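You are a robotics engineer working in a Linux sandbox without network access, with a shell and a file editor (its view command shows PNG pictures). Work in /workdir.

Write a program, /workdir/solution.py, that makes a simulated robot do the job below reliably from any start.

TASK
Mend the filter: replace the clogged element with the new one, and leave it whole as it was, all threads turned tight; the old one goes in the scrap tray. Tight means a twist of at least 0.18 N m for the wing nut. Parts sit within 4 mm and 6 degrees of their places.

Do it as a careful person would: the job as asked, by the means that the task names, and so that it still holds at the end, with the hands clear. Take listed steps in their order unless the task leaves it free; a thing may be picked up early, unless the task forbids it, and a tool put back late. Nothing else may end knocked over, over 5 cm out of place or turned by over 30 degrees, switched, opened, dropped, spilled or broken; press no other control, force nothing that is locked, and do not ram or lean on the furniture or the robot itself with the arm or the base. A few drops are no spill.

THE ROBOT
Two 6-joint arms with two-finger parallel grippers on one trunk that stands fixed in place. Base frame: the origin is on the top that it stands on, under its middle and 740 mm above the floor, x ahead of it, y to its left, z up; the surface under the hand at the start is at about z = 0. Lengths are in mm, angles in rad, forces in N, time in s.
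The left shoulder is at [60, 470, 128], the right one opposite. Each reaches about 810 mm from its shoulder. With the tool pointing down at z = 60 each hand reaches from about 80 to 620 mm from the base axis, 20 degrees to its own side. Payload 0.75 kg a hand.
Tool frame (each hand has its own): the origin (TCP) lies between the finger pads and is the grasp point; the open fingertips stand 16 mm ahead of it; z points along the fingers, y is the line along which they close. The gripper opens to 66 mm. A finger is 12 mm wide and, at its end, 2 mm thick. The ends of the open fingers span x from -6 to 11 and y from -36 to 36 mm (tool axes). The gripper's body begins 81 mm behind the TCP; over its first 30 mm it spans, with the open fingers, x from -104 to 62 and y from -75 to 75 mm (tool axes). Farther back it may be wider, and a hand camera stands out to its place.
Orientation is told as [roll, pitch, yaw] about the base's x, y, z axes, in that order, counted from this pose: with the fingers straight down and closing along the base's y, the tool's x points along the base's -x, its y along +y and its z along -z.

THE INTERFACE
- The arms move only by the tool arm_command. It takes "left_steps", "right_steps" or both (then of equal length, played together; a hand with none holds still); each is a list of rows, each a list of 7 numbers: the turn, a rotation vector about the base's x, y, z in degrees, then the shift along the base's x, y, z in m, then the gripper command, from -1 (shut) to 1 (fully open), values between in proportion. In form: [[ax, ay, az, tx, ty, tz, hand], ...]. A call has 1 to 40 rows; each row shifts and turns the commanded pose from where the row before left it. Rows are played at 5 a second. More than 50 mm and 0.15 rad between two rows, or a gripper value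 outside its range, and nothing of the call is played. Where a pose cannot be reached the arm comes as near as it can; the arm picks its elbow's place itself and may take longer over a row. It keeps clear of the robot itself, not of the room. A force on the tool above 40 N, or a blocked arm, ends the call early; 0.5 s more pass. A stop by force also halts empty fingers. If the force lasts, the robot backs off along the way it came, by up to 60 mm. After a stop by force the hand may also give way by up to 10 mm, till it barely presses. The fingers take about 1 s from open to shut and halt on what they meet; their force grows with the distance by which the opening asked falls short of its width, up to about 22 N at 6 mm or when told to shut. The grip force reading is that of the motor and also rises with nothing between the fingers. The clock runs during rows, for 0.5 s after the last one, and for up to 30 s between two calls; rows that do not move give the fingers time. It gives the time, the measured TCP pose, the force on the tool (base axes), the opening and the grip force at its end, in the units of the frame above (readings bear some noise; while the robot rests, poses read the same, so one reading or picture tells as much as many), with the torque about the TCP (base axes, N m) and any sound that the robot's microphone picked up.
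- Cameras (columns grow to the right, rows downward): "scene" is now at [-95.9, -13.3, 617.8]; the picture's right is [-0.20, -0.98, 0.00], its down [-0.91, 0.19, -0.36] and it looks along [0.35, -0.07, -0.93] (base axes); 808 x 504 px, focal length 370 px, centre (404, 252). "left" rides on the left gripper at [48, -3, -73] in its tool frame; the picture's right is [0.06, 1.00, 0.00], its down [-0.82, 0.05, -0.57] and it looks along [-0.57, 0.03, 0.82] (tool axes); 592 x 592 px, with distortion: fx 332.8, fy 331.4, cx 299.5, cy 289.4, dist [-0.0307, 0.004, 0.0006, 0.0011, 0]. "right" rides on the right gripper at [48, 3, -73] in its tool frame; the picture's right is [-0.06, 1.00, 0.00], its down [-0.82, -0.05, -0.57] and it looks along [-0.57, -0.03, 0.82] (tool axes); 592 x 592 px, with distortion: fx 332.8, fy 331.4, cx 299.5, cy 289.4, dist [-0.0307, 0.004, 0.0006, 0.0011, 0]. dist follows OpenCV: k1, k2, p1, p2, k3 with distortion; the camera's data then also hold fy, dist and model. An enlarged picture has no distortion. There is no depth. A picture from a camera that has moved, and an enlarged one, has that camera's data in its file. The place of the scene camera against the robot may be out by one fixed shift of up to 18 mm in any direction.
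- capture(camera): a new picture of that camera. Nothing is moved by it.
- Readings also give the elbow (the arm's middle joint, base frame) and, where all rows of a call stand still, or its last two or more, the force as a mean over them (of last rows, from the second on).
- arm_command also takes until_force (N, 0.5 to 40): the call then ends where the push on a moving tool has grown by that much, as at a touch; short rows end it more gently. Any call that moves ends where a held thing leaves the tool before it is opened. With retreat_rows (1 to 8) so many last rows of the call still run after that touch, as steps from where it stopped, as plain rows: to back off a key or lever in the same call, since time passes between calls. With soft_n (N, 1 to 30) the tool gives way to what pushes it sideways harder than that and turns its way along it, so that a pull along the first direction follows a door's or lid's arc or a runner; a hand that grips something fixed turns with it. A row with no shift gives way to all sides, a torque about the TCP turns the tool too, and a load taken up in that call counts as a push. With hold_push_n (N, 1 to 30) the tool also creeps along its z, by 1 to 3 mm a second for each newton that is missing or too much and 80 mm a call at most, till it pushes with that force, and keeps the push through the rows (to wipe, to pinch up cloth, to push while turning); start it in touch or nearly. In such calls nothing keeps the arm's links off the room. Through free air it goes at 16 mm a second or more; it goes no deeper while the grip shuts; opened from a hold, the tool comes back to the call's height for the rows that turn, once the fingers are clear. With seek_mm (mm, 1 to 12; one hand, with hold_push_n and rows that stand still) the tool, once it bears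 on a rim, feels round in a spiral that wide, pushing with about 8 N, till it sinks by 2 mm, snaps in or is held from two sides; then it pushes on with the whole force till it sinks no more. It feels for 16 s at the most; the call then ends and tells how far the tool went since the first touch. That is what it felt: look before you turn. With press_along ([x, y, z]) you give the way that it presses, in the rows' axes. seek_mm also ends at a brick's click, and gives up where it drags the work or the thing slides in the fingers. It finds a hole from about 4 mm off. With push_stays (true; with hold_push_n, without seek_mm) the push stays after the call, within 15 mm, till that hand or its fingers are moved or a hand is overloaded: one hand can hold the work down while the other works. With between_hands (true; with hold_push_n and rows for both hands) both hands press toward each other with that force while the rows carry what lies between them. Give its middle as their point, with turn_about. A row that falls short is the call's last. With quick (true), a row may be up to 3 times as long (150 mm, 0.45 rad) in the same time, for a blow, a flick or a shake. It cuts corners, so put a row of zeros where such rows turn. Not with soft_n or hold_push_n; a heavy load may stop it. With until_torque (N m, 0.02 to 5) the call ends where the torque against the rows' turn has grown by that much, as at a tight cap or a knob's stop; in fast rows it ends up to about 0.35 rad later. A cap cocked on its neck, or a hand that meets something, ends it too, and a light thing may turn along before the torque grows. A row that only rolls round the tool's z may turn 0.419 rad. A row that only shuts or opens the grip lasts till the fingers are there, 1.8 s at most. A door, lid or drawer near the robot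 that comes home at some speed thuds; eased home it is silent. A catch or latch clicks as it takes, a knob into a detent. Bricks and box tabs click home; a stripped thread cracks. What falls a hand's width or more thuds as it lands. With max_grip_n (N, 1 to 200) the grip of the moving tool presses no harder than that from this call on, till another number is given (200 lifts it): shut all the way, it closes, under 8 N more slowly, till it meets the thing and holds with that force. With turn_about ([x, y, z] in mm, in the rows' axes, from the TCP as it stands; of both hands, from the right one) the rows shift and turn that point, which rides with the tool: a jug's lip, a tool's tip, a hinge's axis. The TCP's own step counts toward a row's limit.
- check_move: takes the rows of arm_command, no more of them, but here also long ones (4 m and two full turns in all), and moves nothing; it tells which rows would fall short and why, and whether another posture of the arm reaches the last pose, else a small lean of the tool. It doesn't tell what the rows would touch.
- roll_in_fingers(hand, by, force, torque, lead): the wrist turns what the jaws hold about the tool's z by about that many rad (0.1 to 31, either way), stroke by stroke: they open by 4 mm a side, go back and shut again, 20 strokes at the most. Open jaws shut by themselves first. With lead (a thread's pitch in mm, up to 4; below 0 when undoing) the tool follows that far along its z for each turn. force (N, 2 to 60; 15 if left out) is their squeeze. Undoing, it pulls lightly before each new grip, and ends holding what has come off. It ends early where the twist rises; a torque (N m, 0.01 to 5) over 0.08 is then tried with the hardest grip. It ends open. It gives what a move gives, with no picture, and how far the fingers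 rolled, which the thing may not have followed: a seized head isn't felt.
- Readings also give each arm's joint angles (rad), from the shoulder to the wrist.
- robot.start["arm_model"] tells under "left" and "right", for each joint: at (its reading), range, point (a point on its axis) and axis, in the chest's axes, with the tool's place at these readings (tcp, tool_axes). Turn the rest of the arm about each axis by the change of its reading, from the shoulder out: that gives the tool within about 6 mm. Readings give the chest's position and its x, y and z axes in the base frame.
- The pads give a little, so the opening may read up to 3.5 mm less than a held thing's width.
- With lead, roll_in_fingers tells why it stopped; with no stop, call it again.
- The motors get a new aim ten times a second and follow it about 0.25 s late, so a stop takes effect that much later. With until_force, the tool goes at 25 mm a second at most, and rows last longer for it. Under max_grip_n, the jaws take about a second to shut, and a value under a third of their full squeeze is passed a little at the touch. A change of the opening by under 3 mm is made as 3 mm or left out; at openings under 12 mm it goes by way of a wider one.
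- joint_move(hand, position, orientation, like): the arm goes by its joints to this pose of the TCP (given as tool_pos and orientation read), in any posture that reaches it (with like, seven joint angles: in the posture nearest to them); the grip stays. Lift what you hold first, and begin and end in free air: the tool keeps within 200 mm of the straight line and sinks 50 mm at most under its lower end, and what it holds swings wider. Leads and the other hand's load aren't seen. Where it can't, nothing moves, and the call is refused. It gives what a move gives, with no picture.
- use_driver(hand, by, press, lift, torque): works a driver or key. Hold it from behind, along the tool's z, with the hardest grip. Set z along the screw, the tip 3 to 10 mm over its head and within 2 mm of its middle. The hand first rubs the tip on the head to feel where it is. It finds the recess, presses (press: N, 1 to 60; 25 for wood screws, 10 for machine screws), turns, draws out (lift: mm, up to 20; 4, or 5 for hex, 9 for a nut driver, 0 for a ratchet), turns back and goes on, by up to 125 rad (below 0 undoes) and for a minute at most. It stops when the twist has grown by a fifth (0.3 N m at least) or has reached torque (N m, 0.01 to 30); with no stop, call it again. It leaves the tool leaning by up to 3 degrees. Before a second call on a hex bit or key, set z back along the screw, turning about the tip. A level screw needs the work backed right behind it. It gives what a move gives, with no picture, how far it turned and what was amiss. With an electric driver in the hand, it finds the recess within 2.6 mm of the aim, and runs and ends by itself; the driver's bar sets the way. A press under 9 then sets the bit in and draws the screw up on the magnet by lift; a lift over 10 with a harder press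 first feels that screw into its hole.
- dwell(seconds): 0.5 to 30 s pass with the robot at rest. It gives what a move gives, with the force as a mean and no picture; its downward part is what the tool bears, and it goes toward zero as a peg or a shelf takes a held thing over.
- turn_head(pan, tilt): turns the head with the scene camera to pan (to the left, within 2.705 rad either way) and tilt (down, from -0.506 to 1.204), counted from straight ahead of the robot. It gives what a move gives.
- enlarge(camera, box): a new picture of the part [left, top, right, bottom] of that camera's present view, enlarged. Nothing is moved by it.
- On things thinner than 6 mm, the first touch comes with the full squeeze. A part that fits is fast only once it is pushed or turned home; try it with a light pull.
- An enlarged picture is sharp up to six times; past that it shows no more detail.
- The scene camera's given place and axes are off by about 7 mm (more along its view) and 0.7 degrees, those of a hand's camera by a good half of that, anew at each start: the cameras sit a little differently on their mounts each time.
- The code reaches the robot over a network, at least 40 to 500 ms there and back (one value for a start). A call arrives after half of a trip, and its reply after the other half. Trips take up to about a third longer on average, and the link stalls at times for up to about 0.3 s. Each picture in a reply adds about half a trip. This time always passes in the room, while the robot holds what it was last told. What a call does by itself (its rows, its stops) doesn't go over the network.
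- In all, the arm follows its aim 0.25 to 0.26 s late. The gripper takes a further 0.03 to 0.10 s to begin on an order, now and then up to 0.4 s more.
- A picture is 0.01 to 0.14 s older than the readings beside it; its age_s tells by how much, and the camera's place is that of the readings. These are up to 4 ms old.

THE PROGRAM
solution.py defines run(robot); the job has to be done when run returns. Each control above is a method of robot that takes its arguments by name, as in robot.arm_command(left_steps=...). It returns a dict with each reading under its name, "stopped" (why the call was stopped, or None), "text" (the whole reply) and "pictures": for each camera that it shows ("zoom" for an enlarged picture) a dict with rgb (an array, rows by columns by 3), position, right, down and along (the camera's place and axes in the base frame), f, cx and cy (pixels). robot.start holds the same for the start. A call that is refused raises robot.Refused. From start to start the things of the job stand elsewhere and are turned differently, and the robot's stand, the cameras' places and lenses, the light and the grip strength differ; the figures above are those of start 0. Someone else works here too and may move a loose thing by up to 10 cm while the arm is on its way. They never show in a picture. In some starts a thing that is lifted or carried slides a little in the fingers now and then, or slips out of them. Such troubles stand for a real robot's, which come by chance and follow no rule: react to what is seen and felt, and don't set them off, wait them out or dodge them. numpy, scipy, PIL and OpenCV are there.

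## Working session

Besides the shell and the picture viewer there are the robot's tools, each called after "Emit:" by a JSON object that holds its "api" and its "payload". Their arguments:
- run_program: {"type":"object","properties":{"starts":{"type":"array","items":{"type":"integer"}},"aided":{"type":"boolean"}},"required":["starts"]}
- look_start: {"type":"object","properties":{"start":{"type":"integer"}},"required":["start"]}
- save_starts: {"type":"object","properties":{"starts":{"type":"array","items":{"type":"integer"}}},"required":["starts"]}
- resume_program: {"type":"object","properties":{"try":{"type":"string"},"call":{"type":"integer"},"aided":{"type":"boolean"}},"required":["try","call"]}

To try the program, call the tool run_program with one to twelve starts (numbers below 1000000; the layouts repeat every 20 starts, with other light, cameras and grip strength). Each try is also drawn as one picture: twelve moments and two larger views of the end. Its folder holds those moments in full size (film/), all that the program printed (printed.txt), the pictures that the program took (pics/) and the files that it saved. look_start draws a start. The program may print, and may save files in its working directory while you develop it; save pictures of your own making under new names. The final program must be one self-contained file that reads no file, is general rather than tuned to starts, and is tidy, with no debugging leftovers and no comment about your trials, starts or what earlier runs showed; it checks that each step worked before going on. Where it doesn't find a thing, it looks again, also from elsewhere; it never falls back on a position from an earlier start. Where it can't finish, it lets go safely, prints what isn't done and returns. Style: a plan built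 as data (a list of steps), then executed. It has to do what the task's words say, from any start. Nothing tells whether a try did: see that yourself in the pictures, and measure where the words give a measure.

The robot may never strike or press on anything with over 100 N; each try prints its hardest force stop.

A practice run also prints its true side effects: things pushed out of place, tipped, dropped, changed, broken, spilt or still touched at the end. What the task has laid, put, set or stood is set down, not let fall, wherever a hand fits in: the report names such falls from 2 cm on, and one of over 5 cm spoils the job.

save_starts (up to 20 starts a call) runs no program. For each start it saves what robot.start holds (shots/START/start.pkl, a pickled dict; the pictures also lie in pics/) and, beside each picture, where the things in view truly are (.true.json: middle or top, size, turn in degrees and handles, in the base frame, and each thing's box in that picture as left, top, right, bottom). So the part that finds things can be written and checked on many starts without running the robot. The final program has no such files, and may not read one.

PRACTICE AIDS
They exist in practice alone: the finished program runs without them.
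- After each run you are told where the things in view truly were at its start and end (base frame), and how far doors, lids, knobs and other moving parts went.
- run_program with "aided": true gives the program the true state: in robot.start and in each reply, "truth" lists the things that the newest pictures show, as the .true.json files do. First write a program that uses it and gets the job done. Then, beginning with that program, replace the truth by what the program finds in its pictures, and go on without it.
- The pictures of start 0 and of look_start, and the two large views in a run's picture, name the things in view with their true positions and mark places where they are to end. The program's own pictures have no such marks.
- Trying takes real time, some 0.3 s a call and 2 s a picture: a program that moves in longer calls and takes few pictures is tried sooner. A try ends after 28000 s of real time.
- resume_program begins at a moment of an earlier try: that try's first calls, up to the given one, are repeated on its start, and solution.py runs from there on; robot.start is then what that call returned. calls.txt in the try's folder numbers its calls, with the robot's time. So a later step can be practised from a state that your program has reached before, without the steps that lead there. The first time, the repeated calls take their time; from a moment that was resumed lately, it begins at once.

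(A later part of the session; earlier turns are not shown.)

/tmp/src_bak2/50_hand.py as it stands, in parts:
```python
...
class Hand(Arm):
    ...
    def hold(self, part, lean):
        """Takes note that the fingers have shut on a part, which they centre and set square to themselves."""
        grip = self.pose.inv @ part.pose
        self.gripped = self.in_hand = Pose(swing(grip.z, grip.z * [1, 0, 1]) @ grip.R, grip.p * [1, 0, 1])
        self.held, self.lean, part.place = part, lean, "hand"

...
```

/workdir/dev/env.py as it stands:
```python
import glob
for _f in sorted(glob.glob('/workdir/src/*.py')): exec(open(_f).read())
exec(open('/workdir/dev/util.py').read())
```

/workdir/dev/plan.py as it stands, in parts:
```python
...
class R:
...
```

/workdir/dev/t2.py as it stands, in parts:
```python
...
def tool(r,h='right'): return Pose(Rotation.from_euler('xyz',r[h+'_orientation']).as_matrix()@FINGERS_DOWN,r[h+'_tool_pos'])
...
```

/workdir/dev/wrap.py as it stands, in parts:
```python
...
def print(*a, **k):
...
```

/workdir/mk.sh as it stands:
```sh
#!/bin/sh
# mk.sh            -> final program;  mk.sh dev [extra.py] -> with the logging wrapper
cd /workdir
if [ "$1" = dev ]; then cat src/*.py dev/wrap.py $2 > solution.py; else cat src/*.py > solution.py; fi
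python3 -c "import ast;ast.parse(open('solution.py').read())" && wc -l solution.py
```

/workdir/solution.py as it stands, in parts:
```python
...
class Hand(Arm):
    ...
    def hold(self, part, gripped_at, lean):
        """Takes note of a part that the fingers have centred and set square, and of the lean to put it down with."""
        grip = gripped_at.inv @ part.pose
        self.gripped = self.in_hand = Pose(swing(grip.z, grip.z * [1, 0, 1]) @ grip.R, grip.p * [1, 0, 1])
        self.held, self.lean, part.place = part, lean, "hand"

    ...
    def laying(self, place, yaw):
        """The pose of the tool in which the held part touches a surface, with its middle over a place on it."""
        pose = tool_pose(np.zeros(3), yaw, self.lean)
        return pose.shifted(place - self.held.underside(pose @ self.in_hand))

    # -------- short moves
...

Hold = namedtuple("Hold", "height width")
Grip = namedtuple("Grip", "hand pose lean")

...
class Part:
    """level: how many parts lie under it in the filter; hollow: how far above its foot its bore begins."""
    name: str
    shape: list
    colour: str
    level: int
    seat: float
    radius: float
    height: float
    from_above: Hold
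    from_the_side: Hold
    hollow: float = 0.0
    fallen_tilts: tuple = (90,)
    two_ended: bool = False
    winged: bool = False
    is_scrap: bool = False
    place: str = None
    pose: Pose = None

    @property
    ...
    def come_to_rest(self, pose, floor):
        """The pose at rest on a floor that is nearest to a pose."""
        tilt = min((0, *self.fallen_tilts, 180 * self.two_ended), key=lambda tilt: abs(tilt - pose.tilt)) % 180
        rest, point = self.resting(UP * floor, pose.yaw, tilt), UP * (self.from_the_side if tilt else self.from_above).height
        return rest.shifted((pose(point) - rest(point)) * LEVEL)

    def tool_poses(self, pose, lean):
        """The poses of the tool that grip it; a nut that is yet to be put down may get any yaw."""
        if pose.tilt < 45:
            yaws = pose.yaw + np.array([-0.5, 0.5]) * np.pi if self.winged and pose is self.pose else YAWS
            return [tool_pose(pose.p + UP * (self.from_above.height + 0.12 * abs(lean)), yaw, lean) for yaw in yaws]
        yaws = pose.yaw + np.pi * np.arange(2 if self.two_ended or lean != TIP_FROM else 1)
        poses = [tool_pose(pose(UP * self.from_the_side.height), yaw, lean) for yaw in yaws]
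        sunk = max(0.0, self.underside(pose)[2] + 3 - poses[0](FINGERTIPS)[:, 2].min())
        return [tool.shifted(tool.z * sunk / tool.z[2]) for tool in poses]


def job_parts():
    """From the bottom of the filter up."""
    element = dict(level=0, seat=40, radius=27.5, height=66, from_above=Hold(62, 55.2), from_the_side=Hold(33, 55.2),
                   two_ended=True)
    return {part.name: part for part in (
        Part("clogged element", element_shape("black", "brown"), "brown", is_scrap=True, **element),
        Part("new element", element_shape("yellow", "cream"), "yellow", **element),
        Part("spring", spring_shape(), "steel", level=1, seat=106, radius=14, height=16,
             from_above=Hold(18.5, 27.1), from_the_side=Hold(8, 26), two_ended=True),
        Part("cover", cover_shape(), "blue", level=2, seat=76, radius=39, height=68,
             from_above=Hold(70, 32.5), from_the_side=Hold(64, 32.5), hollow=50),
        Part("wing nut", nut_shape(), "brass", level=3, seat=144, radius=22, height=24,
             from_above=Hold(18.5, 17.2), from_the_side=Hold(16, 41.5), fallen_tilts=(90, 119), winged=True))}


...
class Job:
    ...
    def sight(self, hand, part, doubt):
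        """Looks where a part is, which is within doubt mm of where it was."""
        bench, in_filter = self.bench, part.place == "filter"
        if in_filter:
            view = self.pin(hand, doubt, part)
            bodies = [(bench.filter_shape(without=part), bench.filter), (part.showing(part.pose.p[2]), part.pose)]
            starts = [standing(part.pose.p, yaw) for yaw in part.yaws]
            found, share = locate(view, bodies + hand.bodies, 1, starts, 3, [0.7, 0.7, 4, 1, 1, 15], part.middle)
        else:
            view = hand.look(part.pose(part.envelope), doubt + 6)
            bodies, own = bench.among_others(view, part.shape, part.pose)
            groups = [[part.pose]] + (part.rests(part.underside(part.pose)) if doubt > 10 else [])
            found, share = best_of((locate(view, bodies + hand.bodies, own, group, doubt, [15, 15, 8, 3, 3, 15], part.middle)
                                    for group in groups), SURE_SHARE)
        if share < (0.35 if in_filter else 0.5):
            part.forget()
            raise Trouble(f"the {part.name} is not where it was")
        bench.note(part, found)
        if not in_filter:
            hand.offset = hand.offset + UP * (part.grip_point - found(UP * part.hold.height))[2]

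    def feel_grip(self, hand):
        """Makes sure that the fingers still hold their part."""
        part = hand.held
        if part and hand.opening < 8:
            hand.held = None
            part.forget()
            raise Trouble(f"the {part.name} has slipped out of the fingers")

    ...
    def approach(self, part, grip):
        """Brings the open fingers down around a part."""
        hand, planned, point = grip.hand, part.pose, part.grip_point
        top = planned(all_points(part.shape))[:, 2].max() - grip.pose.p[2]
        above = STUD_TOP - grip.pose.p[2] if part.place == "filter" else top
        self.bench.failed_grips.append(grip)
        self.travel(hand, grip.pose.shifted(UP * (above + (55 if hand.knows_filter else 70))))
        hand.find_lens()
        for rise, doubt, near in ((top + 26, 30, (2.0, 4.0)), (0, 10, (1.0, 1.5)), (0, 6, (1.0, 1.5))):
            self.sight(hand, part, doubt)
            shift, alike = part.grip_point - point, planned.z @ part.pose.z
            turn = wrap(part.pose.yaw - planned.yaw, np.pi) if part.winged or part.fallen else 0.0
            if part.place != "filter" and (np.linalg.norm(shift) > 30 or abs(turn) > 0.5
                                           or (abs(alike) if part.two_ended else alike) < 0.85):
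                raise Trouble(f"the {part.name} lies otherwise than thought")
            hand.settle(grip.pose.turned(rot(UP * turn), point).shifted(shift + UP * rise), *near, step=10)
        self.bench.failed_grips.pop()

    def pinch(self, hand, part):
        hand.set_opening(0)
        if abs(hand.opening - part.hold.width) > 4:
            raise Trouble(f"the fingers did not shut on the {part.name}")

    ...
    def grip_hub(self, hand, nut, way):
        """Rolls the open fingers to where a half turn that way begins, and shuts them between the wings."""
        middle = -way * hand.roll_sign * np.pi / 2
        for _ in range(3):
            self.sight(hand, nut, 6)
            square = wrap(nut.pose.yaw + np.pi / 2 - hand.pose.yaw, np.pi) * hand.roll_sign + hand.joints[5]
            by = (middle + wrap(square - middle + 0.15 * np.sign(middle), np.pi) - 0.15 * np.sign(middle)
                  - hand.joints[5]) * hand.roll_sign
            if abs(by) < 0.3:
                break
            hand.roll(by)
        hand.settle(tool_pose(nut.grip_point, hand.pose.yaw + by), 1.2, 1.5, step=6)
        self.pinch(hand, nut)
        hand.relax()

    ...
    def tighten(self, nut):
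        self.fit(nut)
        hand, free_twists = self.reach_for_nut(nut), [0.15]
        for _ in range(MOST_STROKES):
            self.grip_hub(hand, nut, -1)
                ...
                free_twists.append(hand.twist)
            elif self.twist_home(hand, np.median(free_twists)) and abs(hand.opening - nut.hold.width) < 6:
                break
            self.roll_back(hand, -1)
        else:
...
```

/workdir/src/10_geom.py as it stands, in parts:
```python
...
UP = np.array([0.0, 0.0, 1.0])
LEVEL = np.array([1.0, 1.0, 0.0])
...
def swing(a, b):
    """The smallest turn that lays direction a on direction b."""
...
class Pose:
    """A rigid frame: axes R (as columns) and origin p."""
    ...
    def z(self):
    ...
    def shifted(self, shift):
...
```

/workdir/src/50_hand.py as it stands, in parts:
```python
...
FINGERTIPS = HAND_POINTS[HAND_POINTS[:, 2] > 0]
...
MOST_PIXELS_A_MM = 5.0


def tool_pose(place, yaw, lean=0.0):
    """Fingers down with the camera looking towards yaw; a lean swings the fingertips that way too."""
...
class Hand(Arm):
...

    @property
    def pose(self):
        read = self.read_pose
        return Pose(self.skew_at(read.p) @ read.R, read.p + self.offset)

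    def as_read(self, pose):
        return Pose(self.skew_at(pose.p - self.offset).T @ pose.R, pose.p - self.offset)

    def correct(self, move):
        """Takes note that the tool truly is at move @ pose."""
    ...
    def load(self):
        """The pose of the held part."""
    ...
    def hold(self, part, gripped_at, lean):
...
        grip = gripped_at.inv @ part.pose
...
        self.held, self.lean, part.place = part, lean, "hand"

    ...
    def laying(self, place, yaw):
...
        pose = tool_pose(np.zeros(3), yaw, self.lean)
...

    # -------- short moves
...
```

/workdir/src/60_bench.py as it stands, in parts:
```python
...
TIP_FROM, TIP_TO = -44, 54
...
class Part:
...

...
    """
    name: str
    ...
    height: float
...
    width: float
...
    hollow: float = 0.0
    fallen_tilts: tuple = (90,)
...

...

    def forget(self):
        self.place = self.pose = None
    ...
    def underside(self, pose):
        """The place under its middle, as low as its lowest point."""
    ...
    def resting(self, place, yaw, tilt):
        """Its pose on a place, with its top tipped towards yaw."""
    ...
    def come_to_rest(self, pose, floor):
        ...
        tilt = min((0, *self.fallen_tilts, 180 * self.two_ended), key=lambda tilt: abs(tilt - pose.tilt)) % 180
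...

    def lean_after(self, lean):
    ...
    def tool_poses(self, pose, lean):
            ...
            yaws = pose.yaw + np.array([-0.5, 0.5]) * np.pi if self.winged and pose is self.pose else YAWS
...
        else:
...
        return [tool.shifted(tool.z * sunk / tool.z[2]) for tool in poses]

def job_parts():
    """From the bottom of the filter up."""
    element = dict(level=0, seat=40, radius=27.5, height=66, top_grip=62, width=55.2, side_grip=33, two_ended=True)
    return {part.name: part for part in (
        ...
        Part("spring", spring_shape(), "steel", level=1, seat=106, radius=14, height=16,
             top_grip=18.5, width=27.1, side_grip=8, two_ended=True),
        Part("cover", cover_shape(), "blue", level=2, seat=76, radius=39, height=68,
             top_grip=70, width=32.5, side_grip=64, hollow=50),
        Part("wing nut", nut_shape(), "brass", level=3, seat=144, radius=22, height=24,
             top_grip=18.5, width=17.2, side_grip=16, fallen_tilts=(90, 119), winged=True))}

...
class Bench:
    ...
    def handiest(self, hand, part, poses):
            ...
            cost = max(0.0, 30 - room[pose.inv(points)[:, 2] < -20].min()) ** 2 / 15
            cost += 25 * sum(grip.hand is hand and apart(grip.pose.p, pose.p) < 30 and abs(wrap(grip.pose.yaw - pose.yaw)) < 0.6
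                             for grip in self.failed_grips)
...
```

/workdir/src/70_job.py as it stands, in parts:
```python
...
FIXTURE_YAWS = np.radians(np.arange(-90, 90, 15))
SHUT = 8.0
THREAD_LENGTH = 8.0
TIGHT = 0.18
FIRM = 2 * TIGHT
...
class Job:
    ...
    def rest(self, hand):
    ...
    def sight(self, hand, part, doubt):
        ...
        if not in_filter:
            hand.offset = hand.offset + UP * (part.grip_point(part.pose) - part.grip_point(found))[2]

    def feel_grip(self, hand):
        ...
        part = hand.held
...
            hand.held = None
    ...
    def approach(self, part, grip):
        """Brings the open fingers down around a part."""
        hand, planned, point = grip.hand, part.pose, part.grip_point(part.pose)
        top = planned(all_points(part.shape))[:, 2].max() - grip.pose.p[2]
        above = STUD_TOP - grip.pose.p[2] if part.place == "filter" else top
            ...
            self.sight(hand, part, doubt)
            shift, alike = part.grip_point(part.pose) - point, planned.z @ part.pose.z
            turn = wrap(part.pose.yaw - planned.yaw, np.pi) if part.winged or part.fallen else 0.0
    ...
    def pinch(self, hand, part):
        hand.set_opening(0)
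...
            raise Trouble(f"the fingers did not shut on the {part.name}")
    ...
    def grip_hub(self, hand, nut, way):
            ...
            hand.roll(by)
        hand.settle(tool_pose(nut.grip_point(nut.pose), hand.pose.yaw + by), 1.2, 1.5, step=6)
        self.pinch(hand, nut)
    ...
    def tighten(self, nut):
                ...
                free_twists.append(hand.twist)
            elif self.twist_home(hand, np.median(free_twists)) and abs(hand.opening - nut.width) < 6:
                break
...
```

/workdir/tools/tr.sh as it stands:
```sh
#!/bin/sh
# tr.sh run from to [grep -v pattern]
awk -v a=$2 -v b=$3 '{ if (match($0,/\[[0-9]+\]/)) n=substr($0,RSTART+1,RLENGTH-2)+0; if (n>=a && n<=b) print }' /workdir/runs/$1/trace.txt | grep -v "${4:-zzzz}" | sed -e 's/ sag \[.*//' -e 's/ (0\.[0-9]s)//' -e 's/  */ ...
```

```bash
cd /workdir && python3 - <<'EOF'
def sub(f, a, b, n=1):
    s=open(f).read(); assert s.count(a)>=1, (f,a); open(f,'w').write(s.replace(a,b,n))
f='src/50_hand.py'
sub(f,'''        """The pose of the tool in which the held part touches a surface, with its middle over a place on it."""
        pose = tool_pose(np.zeros(3), yaw, self.lean)
        return pose.shifted(place - self.held.underside(pose @ self.in_hand))
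''','''        """The pose of the tool that has the held part on a place, or as near as the fingertips allow."""
        pose = tool_pose(np.zeros(3), yaw, self.lean)
        pose = pose.shifted(place - self.held.underside(pose @ self.in_hand))
        return pose.shifted(UP * max(0.0, place[2] + TIP_ROOM - pose(FINGERTIPS)[:, 2].min()))
''')
sub(f,'MOST_PIXELS_A_MM = 5.0\n','TIP_ROOM = 3.0\nMOST_PIXELS_A_MM = 5.0\n')
sub(f,'''        self.gripped = self.in_hand = Pose(swing(grip.z, grip.z * [1, 0, 1]) @ grip.R, grip.p * [1, 0, 1])
''','''        if abs(grip.z[1]) < 0.5:
            grip = Pose(swing(grip.z, grip.z * [1, 0, 1]) @ grip.R, grip.p * [1, 0, 1])
        self.gripped = self.in_hand = grip
''')
sub(f,'''"""Takes note of a part that the fingers have centred and set square, and of the lean to put it down with."""''','''"""Takes note of a part, which fingers shut across its axis set square, and of the lean to put it down with."""''')
f='src/60_bench.py'
sub(f,'Hold = namedtuple("Hold", "height width")\n','')
sub(f,'''    """level: how many parts lie under it in the filter; hollow: how far above its foot its bore begins."""''','''    """A loose part of the filter.

    level counts the parts under it. top_grip (where it is width wide), side_grip (for when it has fallen over)
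    and hollow (where its bore begins) are heights above its foot.
    """''')
sub(f,'''    from_above: Hold
    from_the_side: Hold
''','''    top_grip: float
    width: float
    side_grip: float
''')
sub(f,'''    @property
    def hold(self):
        return self.from_the_side if self.fallen else self.from_above

    @property
    def grip_point(self):
        return self.pose(UP * self.hold.height)

''','')
sub(f,'''    def forget(self):''','''    def grip_point(self, pose):
        return pose(UP * (self.side_grip if 45 < pose.tilt < 150 else self.top_grip))

    def forget(self):''')
sub(f,'''        rest, point = self.resting(UP * floor, pose.yaw, tilt), UP * (self.from_the_side if tilt else self.from_above).height
        return rest.shifted((pose(point) - rest(point)) * LEVEL)
''','''        rest = self.resting(UP * floor, pose.yaw, tilt)
        return rest.shifted((self.grip_point(pose) - self.grip_point(rest)) * LEVEL)
''')
s=open(f).read(); a=s.index('            return [tool_pose(pose.p + UP * (self.from_above'); b=s.index('        return [tool.shifted(tool.z')
s=s[:a]+'''            return [tool_pose(self.grip_point(pose) + UP * 0.12 * abs(lean), yaw, lean) for yaw in yaws]
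        if lean == TIP_FROM:
            turns = (0, 180) if self.two_ended else (0,)
        else:
            turns = (0, 180, 90, 270) if self.height < 30 else (0, 180)
        poses = [tool_pose(self.grip_point(pose), pose.yaw + np.radians(turn), lean) for turn in turns]
        sunk = max(0.0, self.underside(pose)[2] + TIP_ROOM - poses[0](FINGERTIPS)[:, 2].min())
'''+s[b:]
s=s.replace('''from_above=Hold(62, 55.2), from_the_side=Hold(33, 55.2),
                   two_ended=True)''','top_grip=62, width=55.2, side_grip=33, two_ended=True)')
s=s.replace('from_above=Hold(18.5, 27.1), from_the_side=Hold(8, 26)','top_grip=18.5, width=27.1, side_grip=8')
s=s.replace('from_above=Hold(70, 32.5), from_the_side=Hold(64, 32.5)','top_grip=70, width=32.5, side_grip=64')
s=s.replace('from_above=Hold(18.5, 17.2), from_the_side=Hold(16, 41.5)','top_grip=18.5, width=17.2, side_grip=16')
s=s.replace('''            cost += 25 * sum(grip''','''            cost += 25 * bool(part.pose and abs(pose.R[:, 1] @ part.pose.z) > 0.7 and part.place != "hand")
            cost += 25 * sum(grip''') if False else s
open(f,'w').write(s)
f='src/70_job.py'
sub(f,'(part.grip_point - found(UP * part.hold.height))[2]','(part.grip_point(part.pose) - part.grip_point(found))[2]')
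sub(f,'grip.hand, part.pose, part.grip_point\n','grip.hand, part.pose, part.grip_point(part.pose)\n')
sub(f,'shift, alike = part.grip_point - point','shift, alike = part.grip_point(part.pose) - point')
sub(f,'if abs(hand.opening - part.hold.width) > 4:','if hand.opening < SHUT or not part.fallen and abs(hand.opening - part.width) > 4:')
sub(f,'if part and hand.opening < 8:','if part and hand.opening < SHUT:')
sub(f,'tool_pose(nut.grip_point, ','tool_pose(nut.grip_point(nut.pose), ')
sub(f,'nut.hold.width','nut.width')
sub(f,'THREAD_LENGTH = 8.0\n','SHUT = 8.0\nTHREAD_LENGTH = 8.0\n')
EOF
grep -n "Hold\|\.hold\b" src/*.py; sed -i 's/for rep in range(6):/for rep in range(12):/; s/\]\[rep\]/][rep%6]/' /tmp/p1.py; python3 /tmp/p1.py | grep "NO\|LOOP\|!\|^[0-9]* [0-9]*$"
```

```text
src/70_job.py:196:        hand.hold(part, gripped_at, part.lean_after(lean))
src/70_job.py:254:        """Holds the part upright on the stud's axis, with its foot at a height."""
2 spring at [72. 53.] table yaw 26 NOGRIP 0.7s
4 spring at [110. -51.] table yaw 131 NOGRIP 0.9s
4 new element at [  40. -146.] table yaw -29 NOGRIP 1.2s
6 wing nut at [ 38. -98.] table yaw 76 NOGRIP 0.1s
10 spring at [ 96. 103.] table yaw -33 NOGRIP 0.9s
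10 wing nut at [106. -63.] table yaw 118 NOGRIP 0.1s
10 new element at [-42. 110.] table yaw -129 NOGRIP 1.4s
13 new element at [87. -1.] table yaw 60 NOGRIP 0.7s
13 spring at [-76.  58.] table yaw 113 NOGRIP 0.6s
14 wing nut at [124.  26.] table yaw 155 NOGRIP 0.1s
10 96
```

```bash
cd /workdir && python3 - <<'EOF'
def sub(f, a, b, n=1):
    s=open(f).read(); assert s.count(a)>=1, (f,a); open(f,'w').write(s.replace(a,b,n))
sub('src/60_bench.py','''            cost += 25 * sum(grip''','''            cost += 50 * (part.place != "hand" and abs(pose.R[:, 1] @ part.pose.z) > 0.7)
            cost += 25 * sum(grip''')
EOF
python3 dev/plan.py | tail -2; sh mk.sh dev
```

```text
18 [250. -50.] |win r0c0>(100,-80)t0 |cov r0c0>(140,-240)t0 |spr r0c7>(140,-140)t0 |clo l14 |new r0 |spr r0 |cov r0 |win r0 3.5s
19 [200.   0.] |win l0c1>(40,120)t0 |cov l0c0>(380,200)t0 |spr l0c10>(200,140)t0 |clo l0 |new r0 |spr l0 |cov l0 |win l0 1.7s
1755 solution.py
```

Emit:
{"api": "run_program", "payload": {"starts": [0,2,4,9,12,13,19,1,3,7,15,16], "aided": true}}

```text
start 0: the program ran to its end; ended at 689 s after 477 calls; force stops 0; side effects: none; picture: runs/019_start0/film.png
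truly, at the start (base frame, mm): new element middle [42.0, -318.0, 33.0], turned 135.0 degrees; filter cover middle [150.0, -100.0, 110.0], turned -90.0 degrees; wing nut middle [150.0, -100.0, 156.0], turned -90.0 degrees; scrap tray top [150.0, 170.0, 4.0], turned -90.0 degrees; diesel filter leaflet middle [363.0, -208.0, 133.0], turned -81.0 degrees; spray can middle [460.0, 460.0, 100.0], turned -90.0 degrees; fuel filter box middle [470.0, -555.0, 45.0], turned -93.0 degrees
truly, at the end (base frame, mm): filter cover middle [150.0, -100.0, 110.0], turned -89.0 degrees; wing nut middle [150.0, -100.0, 156.0], turned 48.0 degrees; clogged element middle [151.0, 164.0, 37.0], turned -76.0 degrees; spray can middle [460.0, 460.0, 100.0], turned -90.0 degrees; diesel filter leaflet middle [363.0, -208.0, 133.0], turned -81.0 degrees; fuel filter box middle [470.0, -555.0, 45.0], turned -93.0 degrees; scrap tray middle [150.0, 170.0, 15.0], turned -90.0 degrees; fuel filter box middle [460.0, -650.0, 45.0], turned -85.0 degrees
[472] ! twist_home True M 0.53 friction 0.12
[477] Done: the filter is mended.
[477] END calls 477 sim 689.1 real 706 cpu 30

start 2: the program ran to its end; ended at 743 s after 515 calls; force stops 0; side effects: none; picture: runs/019_start2/film.png
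truly, at the start (base frame, mm): new element middle [194.0, -181.0, 33.0], turned -36.0 degrees; filter cover middle [250.0, 100.0, 110.0], turned -90.0 degrees; wing nut middle [250.0, 100.0, 156.0], turned -90.0 degrees; scrap tray top [250.0, 370.0, 4.0], turned -90.0 degrees; scrap tray middle [250.0, 370.0, 15.0], turned -90.0 degrees; fuel filter box middle [560.0, -450.0, 45.0], turned -85.0 degrees; fuel filter box middle [570.0, -355.0, 45.0], turned -93.0 degrees; diesel filter leaflet middle [452.0, 42.0, 133.0], turned -80.0 degrees
truly, at the end (base frame, mm): filter cover middle [250.0, 100.0, 110.0], turned -90.0 degrees; wing nut middle [250.0, 100.0, 156.0], turned -87.0 degrees; clogged element middle [252.0, 372.0, 37.0], turned -59.0 degrees; scrap tray top [250.0, 370.0, 4.0], turned -90.0 degrees; scrap tray middle [250.0, 370.0, 15.0], turned -90.0 degrees
[134]   the cover has slipped out of the fingers
[510] ! twist_home True M 0.56 friction 0.10
[515] Done: the filter is mended.
[515] END calls 515 sim 742.8 real 764 cpu 34

start 4: the program ran to its end; ended at 789 s after 437 calls; force stops 0; side effects: none; picture: runs/019_start4/film.png
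truly, at the start (base frame, mm): new element middle [105.0, -48.0, 33.0], turned 96.0 degrees; filter cover middle [250.0, 0.0, 110.0], turned -90.0 degrees; wing nut middle [250.0, 0.0, 156.0], turned -90.0 degrees; scrap tray top [250.0, 270.0, 4.0], turned -90.0 degrees; scrap tray middle [250.0, 270.0, 15.0], turned -90.0 degrees; fuel filter box middle [570.0, -455.0, 45.0], turned -93.0 degrees; fuel filter box middle [560.0, -550.0, 45.0], turned -85.0 degrees; diesel filter leaflet middle [468.0, -83.0, 133.0], turned -102.0 degrees
truly, at the end (base frame, mm): 
[151]   the cover has slipped out of the fingers
[265]   the new element is not where it was
[349]   the cover is not where it was
[363]   the cover is not where it was
[378]   the cover is not where it was
[398]   the fingers did not shut on the cover
[407]   the fingers did not shut on the cover
[416]   the fingers did not shut on the cover
[425]   the fingers did not shut on the cover
[434]   the fingers did not shut on the cover
[434] Not done: put the cover back; put the wing nut on; tighten the wing nut; take the hands clear
[437] END calls 437 sim 789.1 real 710 cpu 35

start 9: the program ran to its end; ended at 680 s after 460 calls; force stops 0; side effects: none; picture: runs/019_start9/film.png
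truly, at the start (base frame, mm): new element middle [343.0, -67.0, 33.0], turned 56.0 degrees; filter cover middle [250.0, 0.0, 110.0], turned -90.0 degrees; wing nut middle [250.0, 0.0, 156.0], turned -90.0 degrees; scrap tray top [250.0, 270.0, 4.0], turned -90.0 degrees; scrap tray middle [250.0, 270.0, 15.0], turned -90.0 degrees; diesel filter leaflet middle [500.0, -21.0, 133.0], turned -89.0 degrees; fuel filter box middle [570.0, -455.0, 45.0], turned -93.0 degrees; fuel filter box middle [560.0, -550.0, 45.0], turned -85.0 degrees
truly, at the end (base frame, mm): new element middle [248.0, 0.0, 73.0], turned 118.0 degrees; filter cover middle [250.0, 1.0, 110.0], turned -89.0 degrees; wing nut middle [250.0, 0.0, 156.0], turned 62.0 degrees; clogged element middle [250.0, 270.0, 37.0], turned -62.0 degrees; scrap tray top [250.0, 270.0, 4.0], turned -90.0 degrees; scrap tray middle [250.0, 270.0, 15.0], turned -90.0 degrees
[455] ! twist_home True M 0.48 friction 0.09
[460] Done: the filter is mended.
[460] END calls 460 sim 679.7 real 702 cpu 25

start 12: the program ran to its end; ended at 653 s after 461 calls; force stops 0; side effects: none; picture: runs/019_start12/film.png
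truly, at the start (base frame, mm): new element middle [46.0, -91.0, 33.0], turned -7.0 degrees; filter cover middle [200.0, 0.0, 110.0], turned -90.0 degrees; wing nut middle [200.0, 0.0, 156.0], turned -90.0 degrees; scrap tray top [200.0, 270.0, 4.0], turned -90.0 degrees; scrap tray middle [200.0, 270.0, 15.0], turned -90.0 degrees; fuel filter box middle [520.0, -455.0, 45.0], turned -93.0 degrees; fuel filter box middle [510.0, -550.0, 45.0], turned -85.0 degrees; diesel filter leaflet middle [429.0, -109.0, 133.0], turned -81.0 degrees
truly, at the end (base frame, mm): filter cover middle [200.0, 0.0, 110.0], turned -82.0 degrees; wing nut middle [200.0, 0.0, 156.0], turned -88.0 degrees; clogged element middle [199.0, 271.0, 37.0], turned -74.0 degrees; scrap tray top [200.0, 270.0, 4.0], turned -90.0 degrees; scrap tray middle [200.0, 270.0, 15.0], turned -90.0 degrees; spray can middle [510.0, 560.0, 100.0], turned -90.0 degrees
[456] ! twist_home True M 0.54 friction 0.11
[461] Done: the filter is mended.
[461] END calls 461 sim 653.2 real 676 cpu 25

start 13: the program ran to its end; ended at 712 s after 467 calls; force stops 0; side effects: none; picture: runs/019_start13/film.png
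truly, at the start (base frame, mm): new element middle [160.0, -169.0, 33.0], turned -84.0 degrees; filter cover middle [300.0, -100.0, 110.0], turned -90.0 degrees; wing nut middle [300.0, -100.0, 156.0], turned -90.0 degrees; scrap tray top [300.0, 170.0, 4.0], turned -90.0 degrees; diesel filter leaflet middle [524.0, -84.0, 133.0], turned -101.0 degrees; spray can middle [610.0, 460.0, 100.0], turned -90.0 degrees; scrap tray middle [300.0, 170.0, 15.0], turned -90.0 degrees
truly, at the end (base frame, mm): filter cover middle [301.0, -99.0, 110.0], turned -90.0 degrees; wing nut middle [300.0, -100.0, 156.0], turned -146.0 degrees; clogged element middle [300.0, 168.0, 37.0], turned -29.0 degrees; scrap tray top [300.0, 170.0, 4.0], turned -90.0 degrees; scrap tray middle [300.0, 170.0, 15.0], turned -90.0 degrees
[223]   the new element is not where it was
[462] ! twist_home True M 0.46 friction 0.09
[467] Done: the filter is mended.
[467] END calls 467 sim 712.2 real 723 cpu 29

start 19: the program ran to its end; ended at 710 s after 477 calls; force stops 0; side effects: none; picture: runs/019_start19/film.png
truly, at the start (base frame, mm): new element middle [154.0, -323.0, 33.0], turned -74.0 degrees; filter cover middle [200.0, 0.0, 110.0], turned -90.0 degrees; wing nut middle [200.0, 0.0, 156.0], turned -90.0 degrees; scrap tray top [200.0, 270.0, 4.0], turned -90.0 degrees; diesel filter leaflet middle [455.0, -123.0, 133.0], turned -90.0 degrees; scrap tray middle [200.0, 270.0, 15.0], turned -90.0 degrees
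truly, at the end (base frame, mm): filter cover middle [200.0, 1.0, 110.0], turned -91.0 degrees; wing nut middle [200.0, 0.0, 156.0], turned -78.0 degrees; clogged element middle [202.0, 271.0, 37.0], turned -81.0 degrees; scrap tray top [200.0, 270.0, 4.0], turned -90.0 degrees; scrap tray middle [200.0, 270.0, 15.0], turned -90.0 degrees; spray can middle [510.0, 560.0, 100.0], turned -90.0 degrees; fuel filter box middle [520.0, -455.0, 45.0], turned -93.0 degrees
[472] ! twist_home True M 0.53 friction 0.08
[477] Done: the filter is mended.
[477] END calls 477 sim 710.1 real 716 cpu 26

start 1: the program ran to its end; ended at 828 s after 449 calls; force stops 0; side effects: none; picture: runs/019_start1/film.png
truly, at the start (base frame, mm): new element middle [141.0, -156.0, 33.0], turned 17.0 degrees; filter cover middle [150.0, 0.0, 110.0], turned -90.0 degrees; wing nut middle [150.0, 0.0, 156.0], turned -90.0 degrees; scrap tray top [150.0, 270.0, 4.0], turned -90.0 degrees; diesel filter leaflet middle [385.0, -85.0, 133.0], turned -89.0 degrees; scrap tray middle [150.0, 270.0, 15.0], turned -90.0 degrees; spray can middle [460.0, 560.0, 100.0], turned -90.0 degrees
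truly, at the end (base frame, mm): filter cover middle [151.0, 0.0, 110.0], turned -90.0 degrees; wing nut middle [150.0, 0.0, 156.0], turned -145.0 degrees; clogged element middle [152.0, 270.0, 37.0], turned -90.0 degrees; scrap tray top [150.0, 270.0, 4.0], turned -90.0 degrees; scrap tray middle [150.0, 270.0, 15.0], turned -90.0 degrees; spray can middle [460.0, 560.0, 100.0], turned -90.0 degrees; fuel filter box middle [470.0, -455.0, 45.0], turned -93.0 degrees; fuel filter box middle [460.0, -550.0, 45.0], turned -85.0 degrees
[264]   the cover is not where it was
[444] ! twist_home True M 0.48 friction 0.08
[449] Done: the filter is mended.
[449] END calls 449 sim 827.9 real 794 cpu 25

start 3: the program ran to its end; ended at 315 s after 208 calls; force stops 0; side effects: none; picture: runs/019_start3/film.png
truly, at the start (base frame, mm): new element middle [151.0, -200.0, 33.0], turned -95.0 degrees; filter cover middle [150.0, 0.0, 110.0], turned -90.0 degrees; wing nut middle [150.0, 0.0, 156.0], turned -90.0 degrees; scrap tray top [150.0, 270.0, 4.0], turned -90.0 degrees; diesel filter leaflet middle [374.0, 65.0, 133.0], turned -80.0 degrees; scrap tray middle [150.0, 270.0, 15.0], turned -90.0 degrees
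truly, at the end (base frame, mm): new element middle [151.0, -200.0, 33.0], turned -95.0 degrees; filter cover middle [150.0, 0.0, 110.0], turned -90.0 degrees; wing nut middle [84.0, 36.0, 12.0], turned 105.0 degrees; scrap tray top [150.0, 270.0, 4.0], turned -90.0 degrees; scrap tray middle [150.0, 270.0, 15.0], turned -90.0 degrees; spray can middle [460.0, 560.0, 100.0], turned -90.0 degrees; fuel filter box middle [470.0, -455.0, 45.0], turned -93.0 degrees; fuel filter box middle [460.0, -550.0, 45.0], turned -85.0 degrees
[188]   the hand met something on its way
[189]   the hand met something on its way
[190]   the hand met something on its way
[191]   the hand met something on its way
[192]   the hand met something on its way
[193]   the hand met something on its way
[194]   the hand met something on its way
[195]   the hand met something on its way
[195] Not done: unscrew the wing nut; take the cover off; take the spring off; put the clogged element in the scrap tray; fit the new element; put the spring back; put the cover back; put the wing nut on; tighten the wing nut; take the hands clear
[196]   the hand met something on its way
[197]   the hand met something on its way
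[198]   the hand met something on its way
[199]   the hand met something on its way
[200]   the hand met something on its way
[201]   the hand met something on its way
[202]   the hand met something on its way
[203]   the hand met something on its way
[208] END calls 208 sim 314.5 real 336 cpu 15

start 7: the program ran to its end; ended at 705 s after 468 calls; force stops 0; side effects: none; picture: runs/019_start7/film.png
truly, at the start (base frame, mm): new element middle [81.0, -256.0, 33.0], turned 36.0 degrees; filter cover middle [200.0, 0.0, 110.0], turned -90.0 degrees; wing nut middle [200.0, 0.0, 156.0], turned -90.0 degrees; scrap tray top [200.0, 270.0, 4.0], turned -90.0 degrees; diesel filter leaflet middle [390.0, -93.0, 133.0], turned -79.0 degrees; scrap tray middle [200.0, 270.0, 15.0], turned -90.0 degrees
truly, at the end (base frame, mm): filter cover middle [200.0, 0.0, 110.0], turned -92.0 degrees; wing nut middle [200.0, 0.0, 156.0], turned -105.0 degrees; clogged element middle [202.0, 271.0, 37.0], turned -79.0 degrees; scrap tray top [200.0, 270.0, 4.0], turned -90.0 degrees; scrap tray middle [200.0, 270.0, 15.0], turned -90.0 degrees; spray can middle [510.0, 560.0, 100.0], turned -90.0 degrees; fuel filter box middle [520.0, -455.0, 45.0], turned -93.0 degrees; diesel filter leaflet middle [372.0, -123.0, 133.0], turned -84.0 degrees
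[463] ! twist_home True M 0.64 friction 0.12
[468] Done: the filter is mended.
[468] END calls 468 sim 704.9 real 717 cpu 25

start 15: the program ran to its end; ended at 736 s after 444 calls; force stops 0; side effects: none; picture: runs/019_start15/film.png
truly, at the start (base frame, mm): new element middle [268.0, -185.0, 33.0], turned 78.0 degrees; filter cover middle [300.0, -50.0, 110.0], turned -90.0 degrees; wing nut middle [300.0, -50.0, 156.0], turned -90.0 degrees; scrap tray top [300.0, 220.0, 4.0], turned -90.0 degrees; scrap tray middle [300.0, 220.0, 15.0], turned -90.0 degrees; diesel filter leaflet middle [513.0, -111.0, 133.0], turned -84.0 degrees
truly, at the end (base frame, mm): new element middle [301.0, -51.0, 73.0], turned 95.0 degrees; filter cover middle [300.0, -51.0, 110.0], turned -90.0 degrees; wing nut middle [300.0, -50.0, 156.0], turned 46.0 degrees; clogged element middle [305.0, 217.0, 37.0], turned -73.0 degrees; scrap tray top [300.0, 220.0, 4.0], turned -90.0 degrees; scrap tray middle [300.0, 220.0, 15.0], turned -90.0 degrees
[439] ! twist_home True M 0.62 friction 0.11
[444] Done: the filter is mended.
[444] END calls 444 sim 735.6 real 728 cpu 26

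start 16: the program ran to its end; ended at 356 s after 252 calls; force stops 0; side effects: none; picture: runs/019_start16/film.png
truly, at the start (base frame, mm): new element middle [190.0, -188.0, 33.0], turned -71.0 degrees; filter cover middle [350.0, -50.0, 110.0], turned -90.0 degrees; wing nut middle [350.0, -50.0, 156.0], turned -90.0 degrees; scrap tray top [350.0, 220.0, 4.0], turned -90.0 degrees; scrap tray middle [350.0, 220.0, 15.0], turned -90.0 degrees; diesel filter leaflet middle [563.0, -16.0, 133.0], turned -89.0 degrees
truly, at the end (base frame, mm): new element middle [190.0, -188.0, 33.0], turned -71.0 degrees; hold-down spring middle [98.0, -103.0, 8.0], turned -75.0 degrees; filter cover middle [336.0, -246.0, 34.0], turned -121.0 degrees; wing nut middle [200.0, -64.0, 12.0], turned -119.0 degrees; clogged element middle [350.0, -50.0, 73.0], turned -90.0 degrees; scrap tray top [350.0, 220.0, 4.0], turned -90.0 degrees; scrap tray middle [350.0, 220.0, 15.0], turned -90.0 degrees
[201]   the clogged element is not where it was
[238]   the clogged element is out of reach
[242]   the clogged element is out of reach
[244]   the clogged element is out of reach
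[246]   the clogged element is out of reach
[248]   the clogged element is out of reach
[250]   the clogged element is out of reach
[252]   the clogged element is out of reach
[252] Not done: put the clogged element in the scrap tray; fit the new element; put the spring back; put the cover back; put the wing nut on; tighten the wing nut; take the hands clear
[252] END calls 252 sim 351.2 real 384 cpu 21
```

```bash
cd /workdir; sh tools/tr.sh 019_start3 175 208 | cut -c1-330; python3 - <<'EOF'
import pickle
for r in pickle.load(open('/workdir/runs/019_start3/log.pkl','rb')):
    if r['n'] in (188,189): print(r['n'], r['text'])
last=None
for r in pickle.load(open('/workdir/runs/019_start7/log.pkl','rb')):
    for t in r.get('truth') or []:
        if 'leaflet' in t['name'] and (t['centre'],t['yaw'])!=last: last=(t['centre'],t['yaw']); print(r['n'],r['t'],last)
        if 'leaflet' in t['name']: seen=r['n']; print(seen,end=' ')
EOF
```

```text
 [175] 265s settle miss [-0.4 -0.4 0.6] l at [154.8 6.4 168.7] yaw -96 J6 -0.29 o 66.0 F [-0.7 0.8 0.1] M [0.04, -0.03, 0.08] off [-1.6 6.2 2.3]
 [176] 267s opening l at [155.6 6.5 168.7] yaw -96 J6 -0.29 o 16.6 F [ 0.1 -0.2 0. ] M [-0.05, -0.05, 0.05] off [-1.6 6.2 2.3]
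 [178] 270s roll 3.1 False l at [155.5 6. 168.9] yaw 83 J6 2.85 o 16.6 F [ 0.5 -0.3 -0.2] M [0.06, 0.06, -0.01] off [-1.6 6.2 2.3]
 [179] 272s opening l at [155.7 6. 167.3] yaw 84 J6 2.86 o 66.0 F [ 1.4 -0.4 -0.5] M [-0.04, -0.06, 0.04] off [-1.6 6.2 2.3]
 [180] 275s roll -3.1 False l at [155.1 6.8 167.5] yaw -96 J6 -0.29 o 66.0 F [ 0.7 0.7 -0.8] M [0.06, 0.03, 0.1] off [-1.6 6.2 2.3]
 [181] 275s pin share 0.73 moved [-0.2 -0.1 -0.2] at [154.9 6.8 -0.2] tilt [ 0.1 -0.1] yaw 0 
 [181] 275s sight wing nut share 0.58 moved [ 0.4 -1. 0.1] at [155.3 5.8 149.7] tilt [1. 0.1] yaw -7 TRUE[181] [150.0, 0.0] z[152.0, 175.0] yaw83.0 tilt0
 [181] 275s settle miss [-0. 0.2 -0.5] l at [155.1 7. 167.7] yaw -96 J6 -0.29 o 66.0 F [ 0.7 0.7 -0.8] M [0.06, 0.03, 0.1] off [-1.6 6.4 2.5]
 [182] 277s opening l at [155.3 6.5 167.9] yaw -97 J6 -0.29 o 16.6 F [ 0.3 -0.8 0. ] M [0.04, 0.02, 0.04] off [-1.6 6.4 2.5]
 [185] 281s ease_to True miss [ 0.1 -0.5 -0.3] l at [155.5 5.9 178.8] yaw -97 J6 -0.30 o 16.6 F [-1.3 5. -4.3] M [-0.04, 0.02, 0.04] off [-1.6 6.4 2.5]
 [187] 282s see_load wing nut share 0.53 moved [-2.2 0. 0.8] at [-1.7 0. 19.2] tilt [-0.4 0. ] yaw -89 TRUE[187] [149.0, 0.0] z[170.0, 194.0] yaw83.0 tilt0
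 [187] 282s see_load wing nut share 0.53 moved [-2.1 -0. 0.5] at [-1.1 -0. 18.8] tilt [-2.9 0.1] yaw -89 TRUE[187] [149.0, 0.0] z[170.0, 194.0] yaw83.0 tilt0
 landing {'onward': True} (array([-20., 140., 0.]), 0, -135)
 [188] STOP None | [] [39.0, 90.5, 177.5] [-0.6, -6.5, 0.5] [0.01, 0.04, 0.12]
 the hand met something on its way
 landing {'onward': True} (array([-20., 140., 0.]), 0, -135)
 [189] STOP None | [] [28.6, 99.2, 171.8] [-0.1, -6.4, 1.8] [0.04, -0.06, 0.06]
 the hand met something on its way
 landing {'onward': True} (array([-20., 140., 0.]), 0, -135)
 [190] STOP None | [] [17.9, 107.4, 164.2] [0.1, -7.0, 0.6] [0.02, -0.05, 0.04]
 the hand met something on its way
 landing {'onward': True} (array([-20., 140., 0.]), 0, -135)
 [191] STOP None | [] [17.8, 107.5, 164.1] [-0.7, -6.1, 0.6] [0.05, -0.04, 0.09]
 the hand met something on its way
 landing {'onward': True} (array([-20., 140., 0.]), 0, -135)
 [192] STOP None | [] [17.7, 107.7, 164.1] [-1.1, -5.1, 1.5] [0.07, -0.08, 0.05]
 the hand met something on its way
 landing {'onward': True} (array([-20., 140., 0.]), 0, -135)
 [193] STOP None | [] [17.7, 107.8, 164.0] [-0.2, -4.2, 1.1] [0.05, -0.07, 0.1]
 the hand met something on its way
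 landing {'onward': True} (array([-20., 140., 0.]), 0, -135)
 [194] STOP None | [] [17.4, 107.9, 163.9] [-0.2, -4.8, 0.2] [0.02, -0.07, 0.04]
 the hand met something on its way
 landing {'onward': True} (array([-20., 140., 0.]), 0, -135)
 [195] STOP None | [] [17.3, 108.0, 163.9] [0.4, -4.0, -0.8] [0.05, -0.04, 0.03]
 the hand met something on its way
Not done: unscrew the wing nut; take the cover off; take the spring off; put the clogged element in the scrap tray; fit the new element; put the spring back; put the cover back; put the wing nut on; tighten the
=== STEP 11 at call 195, t=294.4
 landing {'onward': True} (array([-20., 140., 0.]), 0, -135)
 [196] STOP None | [] [17.3, 108.1, 163.9] [-0.1, -5.4, 0.7] [0.07, -0.02, 0.04]
 the hand met something on its way
 landing {'onward': True} (array([-20., 140., 0.]), 0, -135)
 [197] STOP None | [] [17.2, 108.2, 164.0] [0.5, -4.2, -0.7] [0.04, -0.08, 0.09]
 the hand met something on its way
 landing {'onward': True} (array([-20., 140., 0.]), 0, -135)
 [198] STOP None | [] [17.1, 108.3, 164.0] [-1.0, -4.6, 0.1] [0.04, -0.07, 0.05]
 the hand met something on its way
 landing {'onward': True} (array([-20., 140., 0.]), 0, -135)
 [199] STOP None | [] [17.1, 108.4, 164.0] [-0.2, -4.1, 0.3] [-0.02, -0.05, 0.07]
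 the hand met something on its way
 landing {'onward': True} (array([-20., 140., 0.]), 0, -135)
 [200] STOP None | [] [17.0, 108.4, 164.0] [-0.6, -3.6, -1.2] [0.04, -0.02, 0.08]
 the hand met something on its way
 landing {'onward': True} (array([-20., 140., 0.]), 0, -135)
 [201] STOP None | [] [17.1, 108.6, 163.8] [-0.8, -4.2, -1.0] [0.02, -0.02, 0.07]
 the hand met something on its way
 landing {'onward': True} (array([-20., 140., 0.]), 0, -135)
 [202] STOP None | [] [17.2, 108.6, 163.9] [0.0, -1.0, -2.1] [0.0, 0.03, 0.02]
 the hand met something on its way
 landing {'onward': True} (array([-20., 140., 0.]), 0, -135)
 [203] STOP None | [] [17.1, 108.6, 164.0] [0.8, -1.7, -1.4] [-0.03, 0.07, 0.0]
 the hand met something on its way
=== STEP 11 at call 203, t=304.9
 [204] STOP None | [] [17.1, 108.4, 164.0] [0.2, -5.3, 0.1] [0.1, 0.03, 0.04]
 [204] 306s touch_down True l at [ 15.5 114.8 166.5] yaw -128 J6 -0.48 o 16.6 F [ 0.2 -5.3 0.1] M [0.1, 0.03, 0.04] load [ 15.7 114.4 148.1] [-0. 2.3] off [-1.6 6.4 2.5]
 [205] 308s opening l at [ 14.8 113.9 166.6] yaw -128 J6 -0.48 o 65.5 F [-0.4 -4.8 -0.1] M [0.04, -0.06, 0.09] load [ 15. 113.4 148.2] [-0. 2.6] off [-1.6 6.4 2.5]
 [208] 314s cross miss [-1.7 0.9 0.9] l at [206.8 439.9 353.4] yaw -45 J6 -0.48 o 65.5 F [-2.9 -1.3 -5.3] M [-0.06, -0.09, 0.03] off [-1.6 6.4 2.5]
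END calls 208 sim 314.5 real 336 cpu 15
188 t: 284.7
left_tool_pos: [39.0, 90.5, 177.5]
left_orientation: [0.072, 0.058, -2.142]
left_contact_force: [-0.6, -6.5, 0.5]
left_moment: [0.01, 0.04, 0.12]
left_opening: 16.6
left_gripper_force: 32.5
left_joint angles: [1.674, 0.093, 0.0, 1.628, -0.091, 1.44, -0.459]
left_elbow: [50.9, 383.1, 420.8]
left hand out of reach, approached as far as the arm can: row 7 (row 7: the arm would meet the robot's body; short by 6.0 mm and 0.017 rad)
right_tool_pos: [207.4, -433.0, 352.8]
right_orientation: [-0.007, -0.016, 0.783]
right_contact_force: [0.1, -1.0, -0.3]
right_moment: [-0.02, -0.03, 0.0]
right_opening: 66.0
right_gripper_force: 0.1
right_joint angles: [0.244, -0.585, 0.0, 1.665, 0.002, 2.046, -0.541]
right_elbow: [-52.0, -498.2, 410.9]
left joints allow a turn about the tool's z of: [0.0, -3.491]
chest position: [0.1, 0.2, 127.9]
chest axes: [[1.0, 0.0, 0.0], [0.0, 1.0, 0.0], [0.0, 0.0, 1.0]]
head pan, tilt: [-0.002, 1.0]
189 t: 286.2
left_tool_pos: [28.6, 99.2, 171.8]
left_orientation: [0.082, 0.037, -2.192]
left_contact_force: [-0.1, -6.4, 1.8]
left_moment: [0.04, -0.06, 0.06]
left_opening: 16.6
left_gripper_force: 33.1
left_joint angles: [1.703, 0.052, 0.0, 1.696, -0.091, 1.388, -0.475]
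left_elbow: [50.0, 394.9, 424.0]
left hand out of reach, approached as far as the arm can: row 3 (row 3: the arm would meet the robot's body; short by 9.0 mm and 0.017 rad)
right_tool_pos: [207.4, -433.0, 352.8]
right_orientation: [-0.007, -0.016, 0.783]
right_contact_force: [-0.2, 0.2, -0.5]
right_moment: [-0.01, -0.01, 0.01]
right_opening: 66.0
right_gripper_force: 0.1
right_joint angles: [0.244, -0.585, 0.0, 1.665, 0.002, 2.046, -0.541]
right_elbow: [-52.0, -498.2, 410.9]
left joints allow a turn about the tool's z of: [0.0, -3.491]
chest position: [0.1, 0.2, 127.9]
chest axes: [[1.0, 0.0, 0.0], [0.0, 1.0, 0.0], [0.0, 0.0, 1.0]]
head pan, tilt: [-0.002, 1.0]
1 2.0 ([390.0, -93.0, 133.0], -79.0)
1 2 15 16 17 18 19 20 21 22 23 24 25 26 27 28 29 30 31 32 33 34 35 36 37 38 39 40 41 42 43 44 45 46 47 48 49 50 51 52 53 54 55 56 57 58 59 60 61 62 63 64 65 66 67 68 69 70 71 72 73 74 75 76 77 78 79 80 81 82 83 84 85 86 87 88 89 90 91 92 93 94 95 96 97 98 99 100 101 102 103 104 105 106 107 108 109 110 111 112 113 114 115 116 117 118 119 120 121 122 123 124 125 126 127 128 129 130 131 132 133 134 135 136 137 138 139 140 141 142 143 144 145 146 147 208.8 ([392.0, -94.0, 133.0], -79.0)
147 148 149 150 151 152 153 154 155 157 158 159 160 161 162 163 164 165 166 167 168 169 170 171 172 173 174 175 176 180 181 182 183 184 185 186 187 188 189 190 191 192 193 194 195 196 197 198 199 200 201 203 204 205 206 207 208 209 210 211 212 213 214 215 216 217 218 219 220 221 222 223 224 225 226 227 228 229 230 231 232 233 234 235 236 237 238 239 240 241 242 243 244 245 246 247 248 249 250 251 252 253 254 255 256 257 258 259 260 261 262 263 264 265 266 267 268 269 270 271 272 273 274 275 276 277 278 279 280 281 282 283 284 286 287 288 289 290 291 292 293 294 295 296 421.9 ([372.0, -123.0, 133.0],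 -84.0)
296 297 298 299 300 301 302 303 304 305 306 307 308 309 310 311 312 313 314 315 316 317 318 319 320 321 322 323 324 325 326 327 328 329 330 331 332 333 334 335 336 337 338 339 340 341 342 343 344 345 346 347 348 349 350 351 352 353 354 355 356 357 358 359 360 361 362 363 364 365 366 367 368 369 370 371 372 373 374 375 376 377 378 379 380 381 382 383 384 385 386 387 388 389 390 391 392 393 394 395 396 397 398 399 400 401 402 403 404 405 406 407 408 409 410 411 412 413 414 415 416 417 418 419 420 421 422 423 424 425 426 427 428 429 430 431 432 433 434 435 436 437 438 439 440 441 442 443 444 445 446 447 448 449 450 451 452 453 454 455 456 457 458 459 460 461 462 463 464 465 466 467 468 
```

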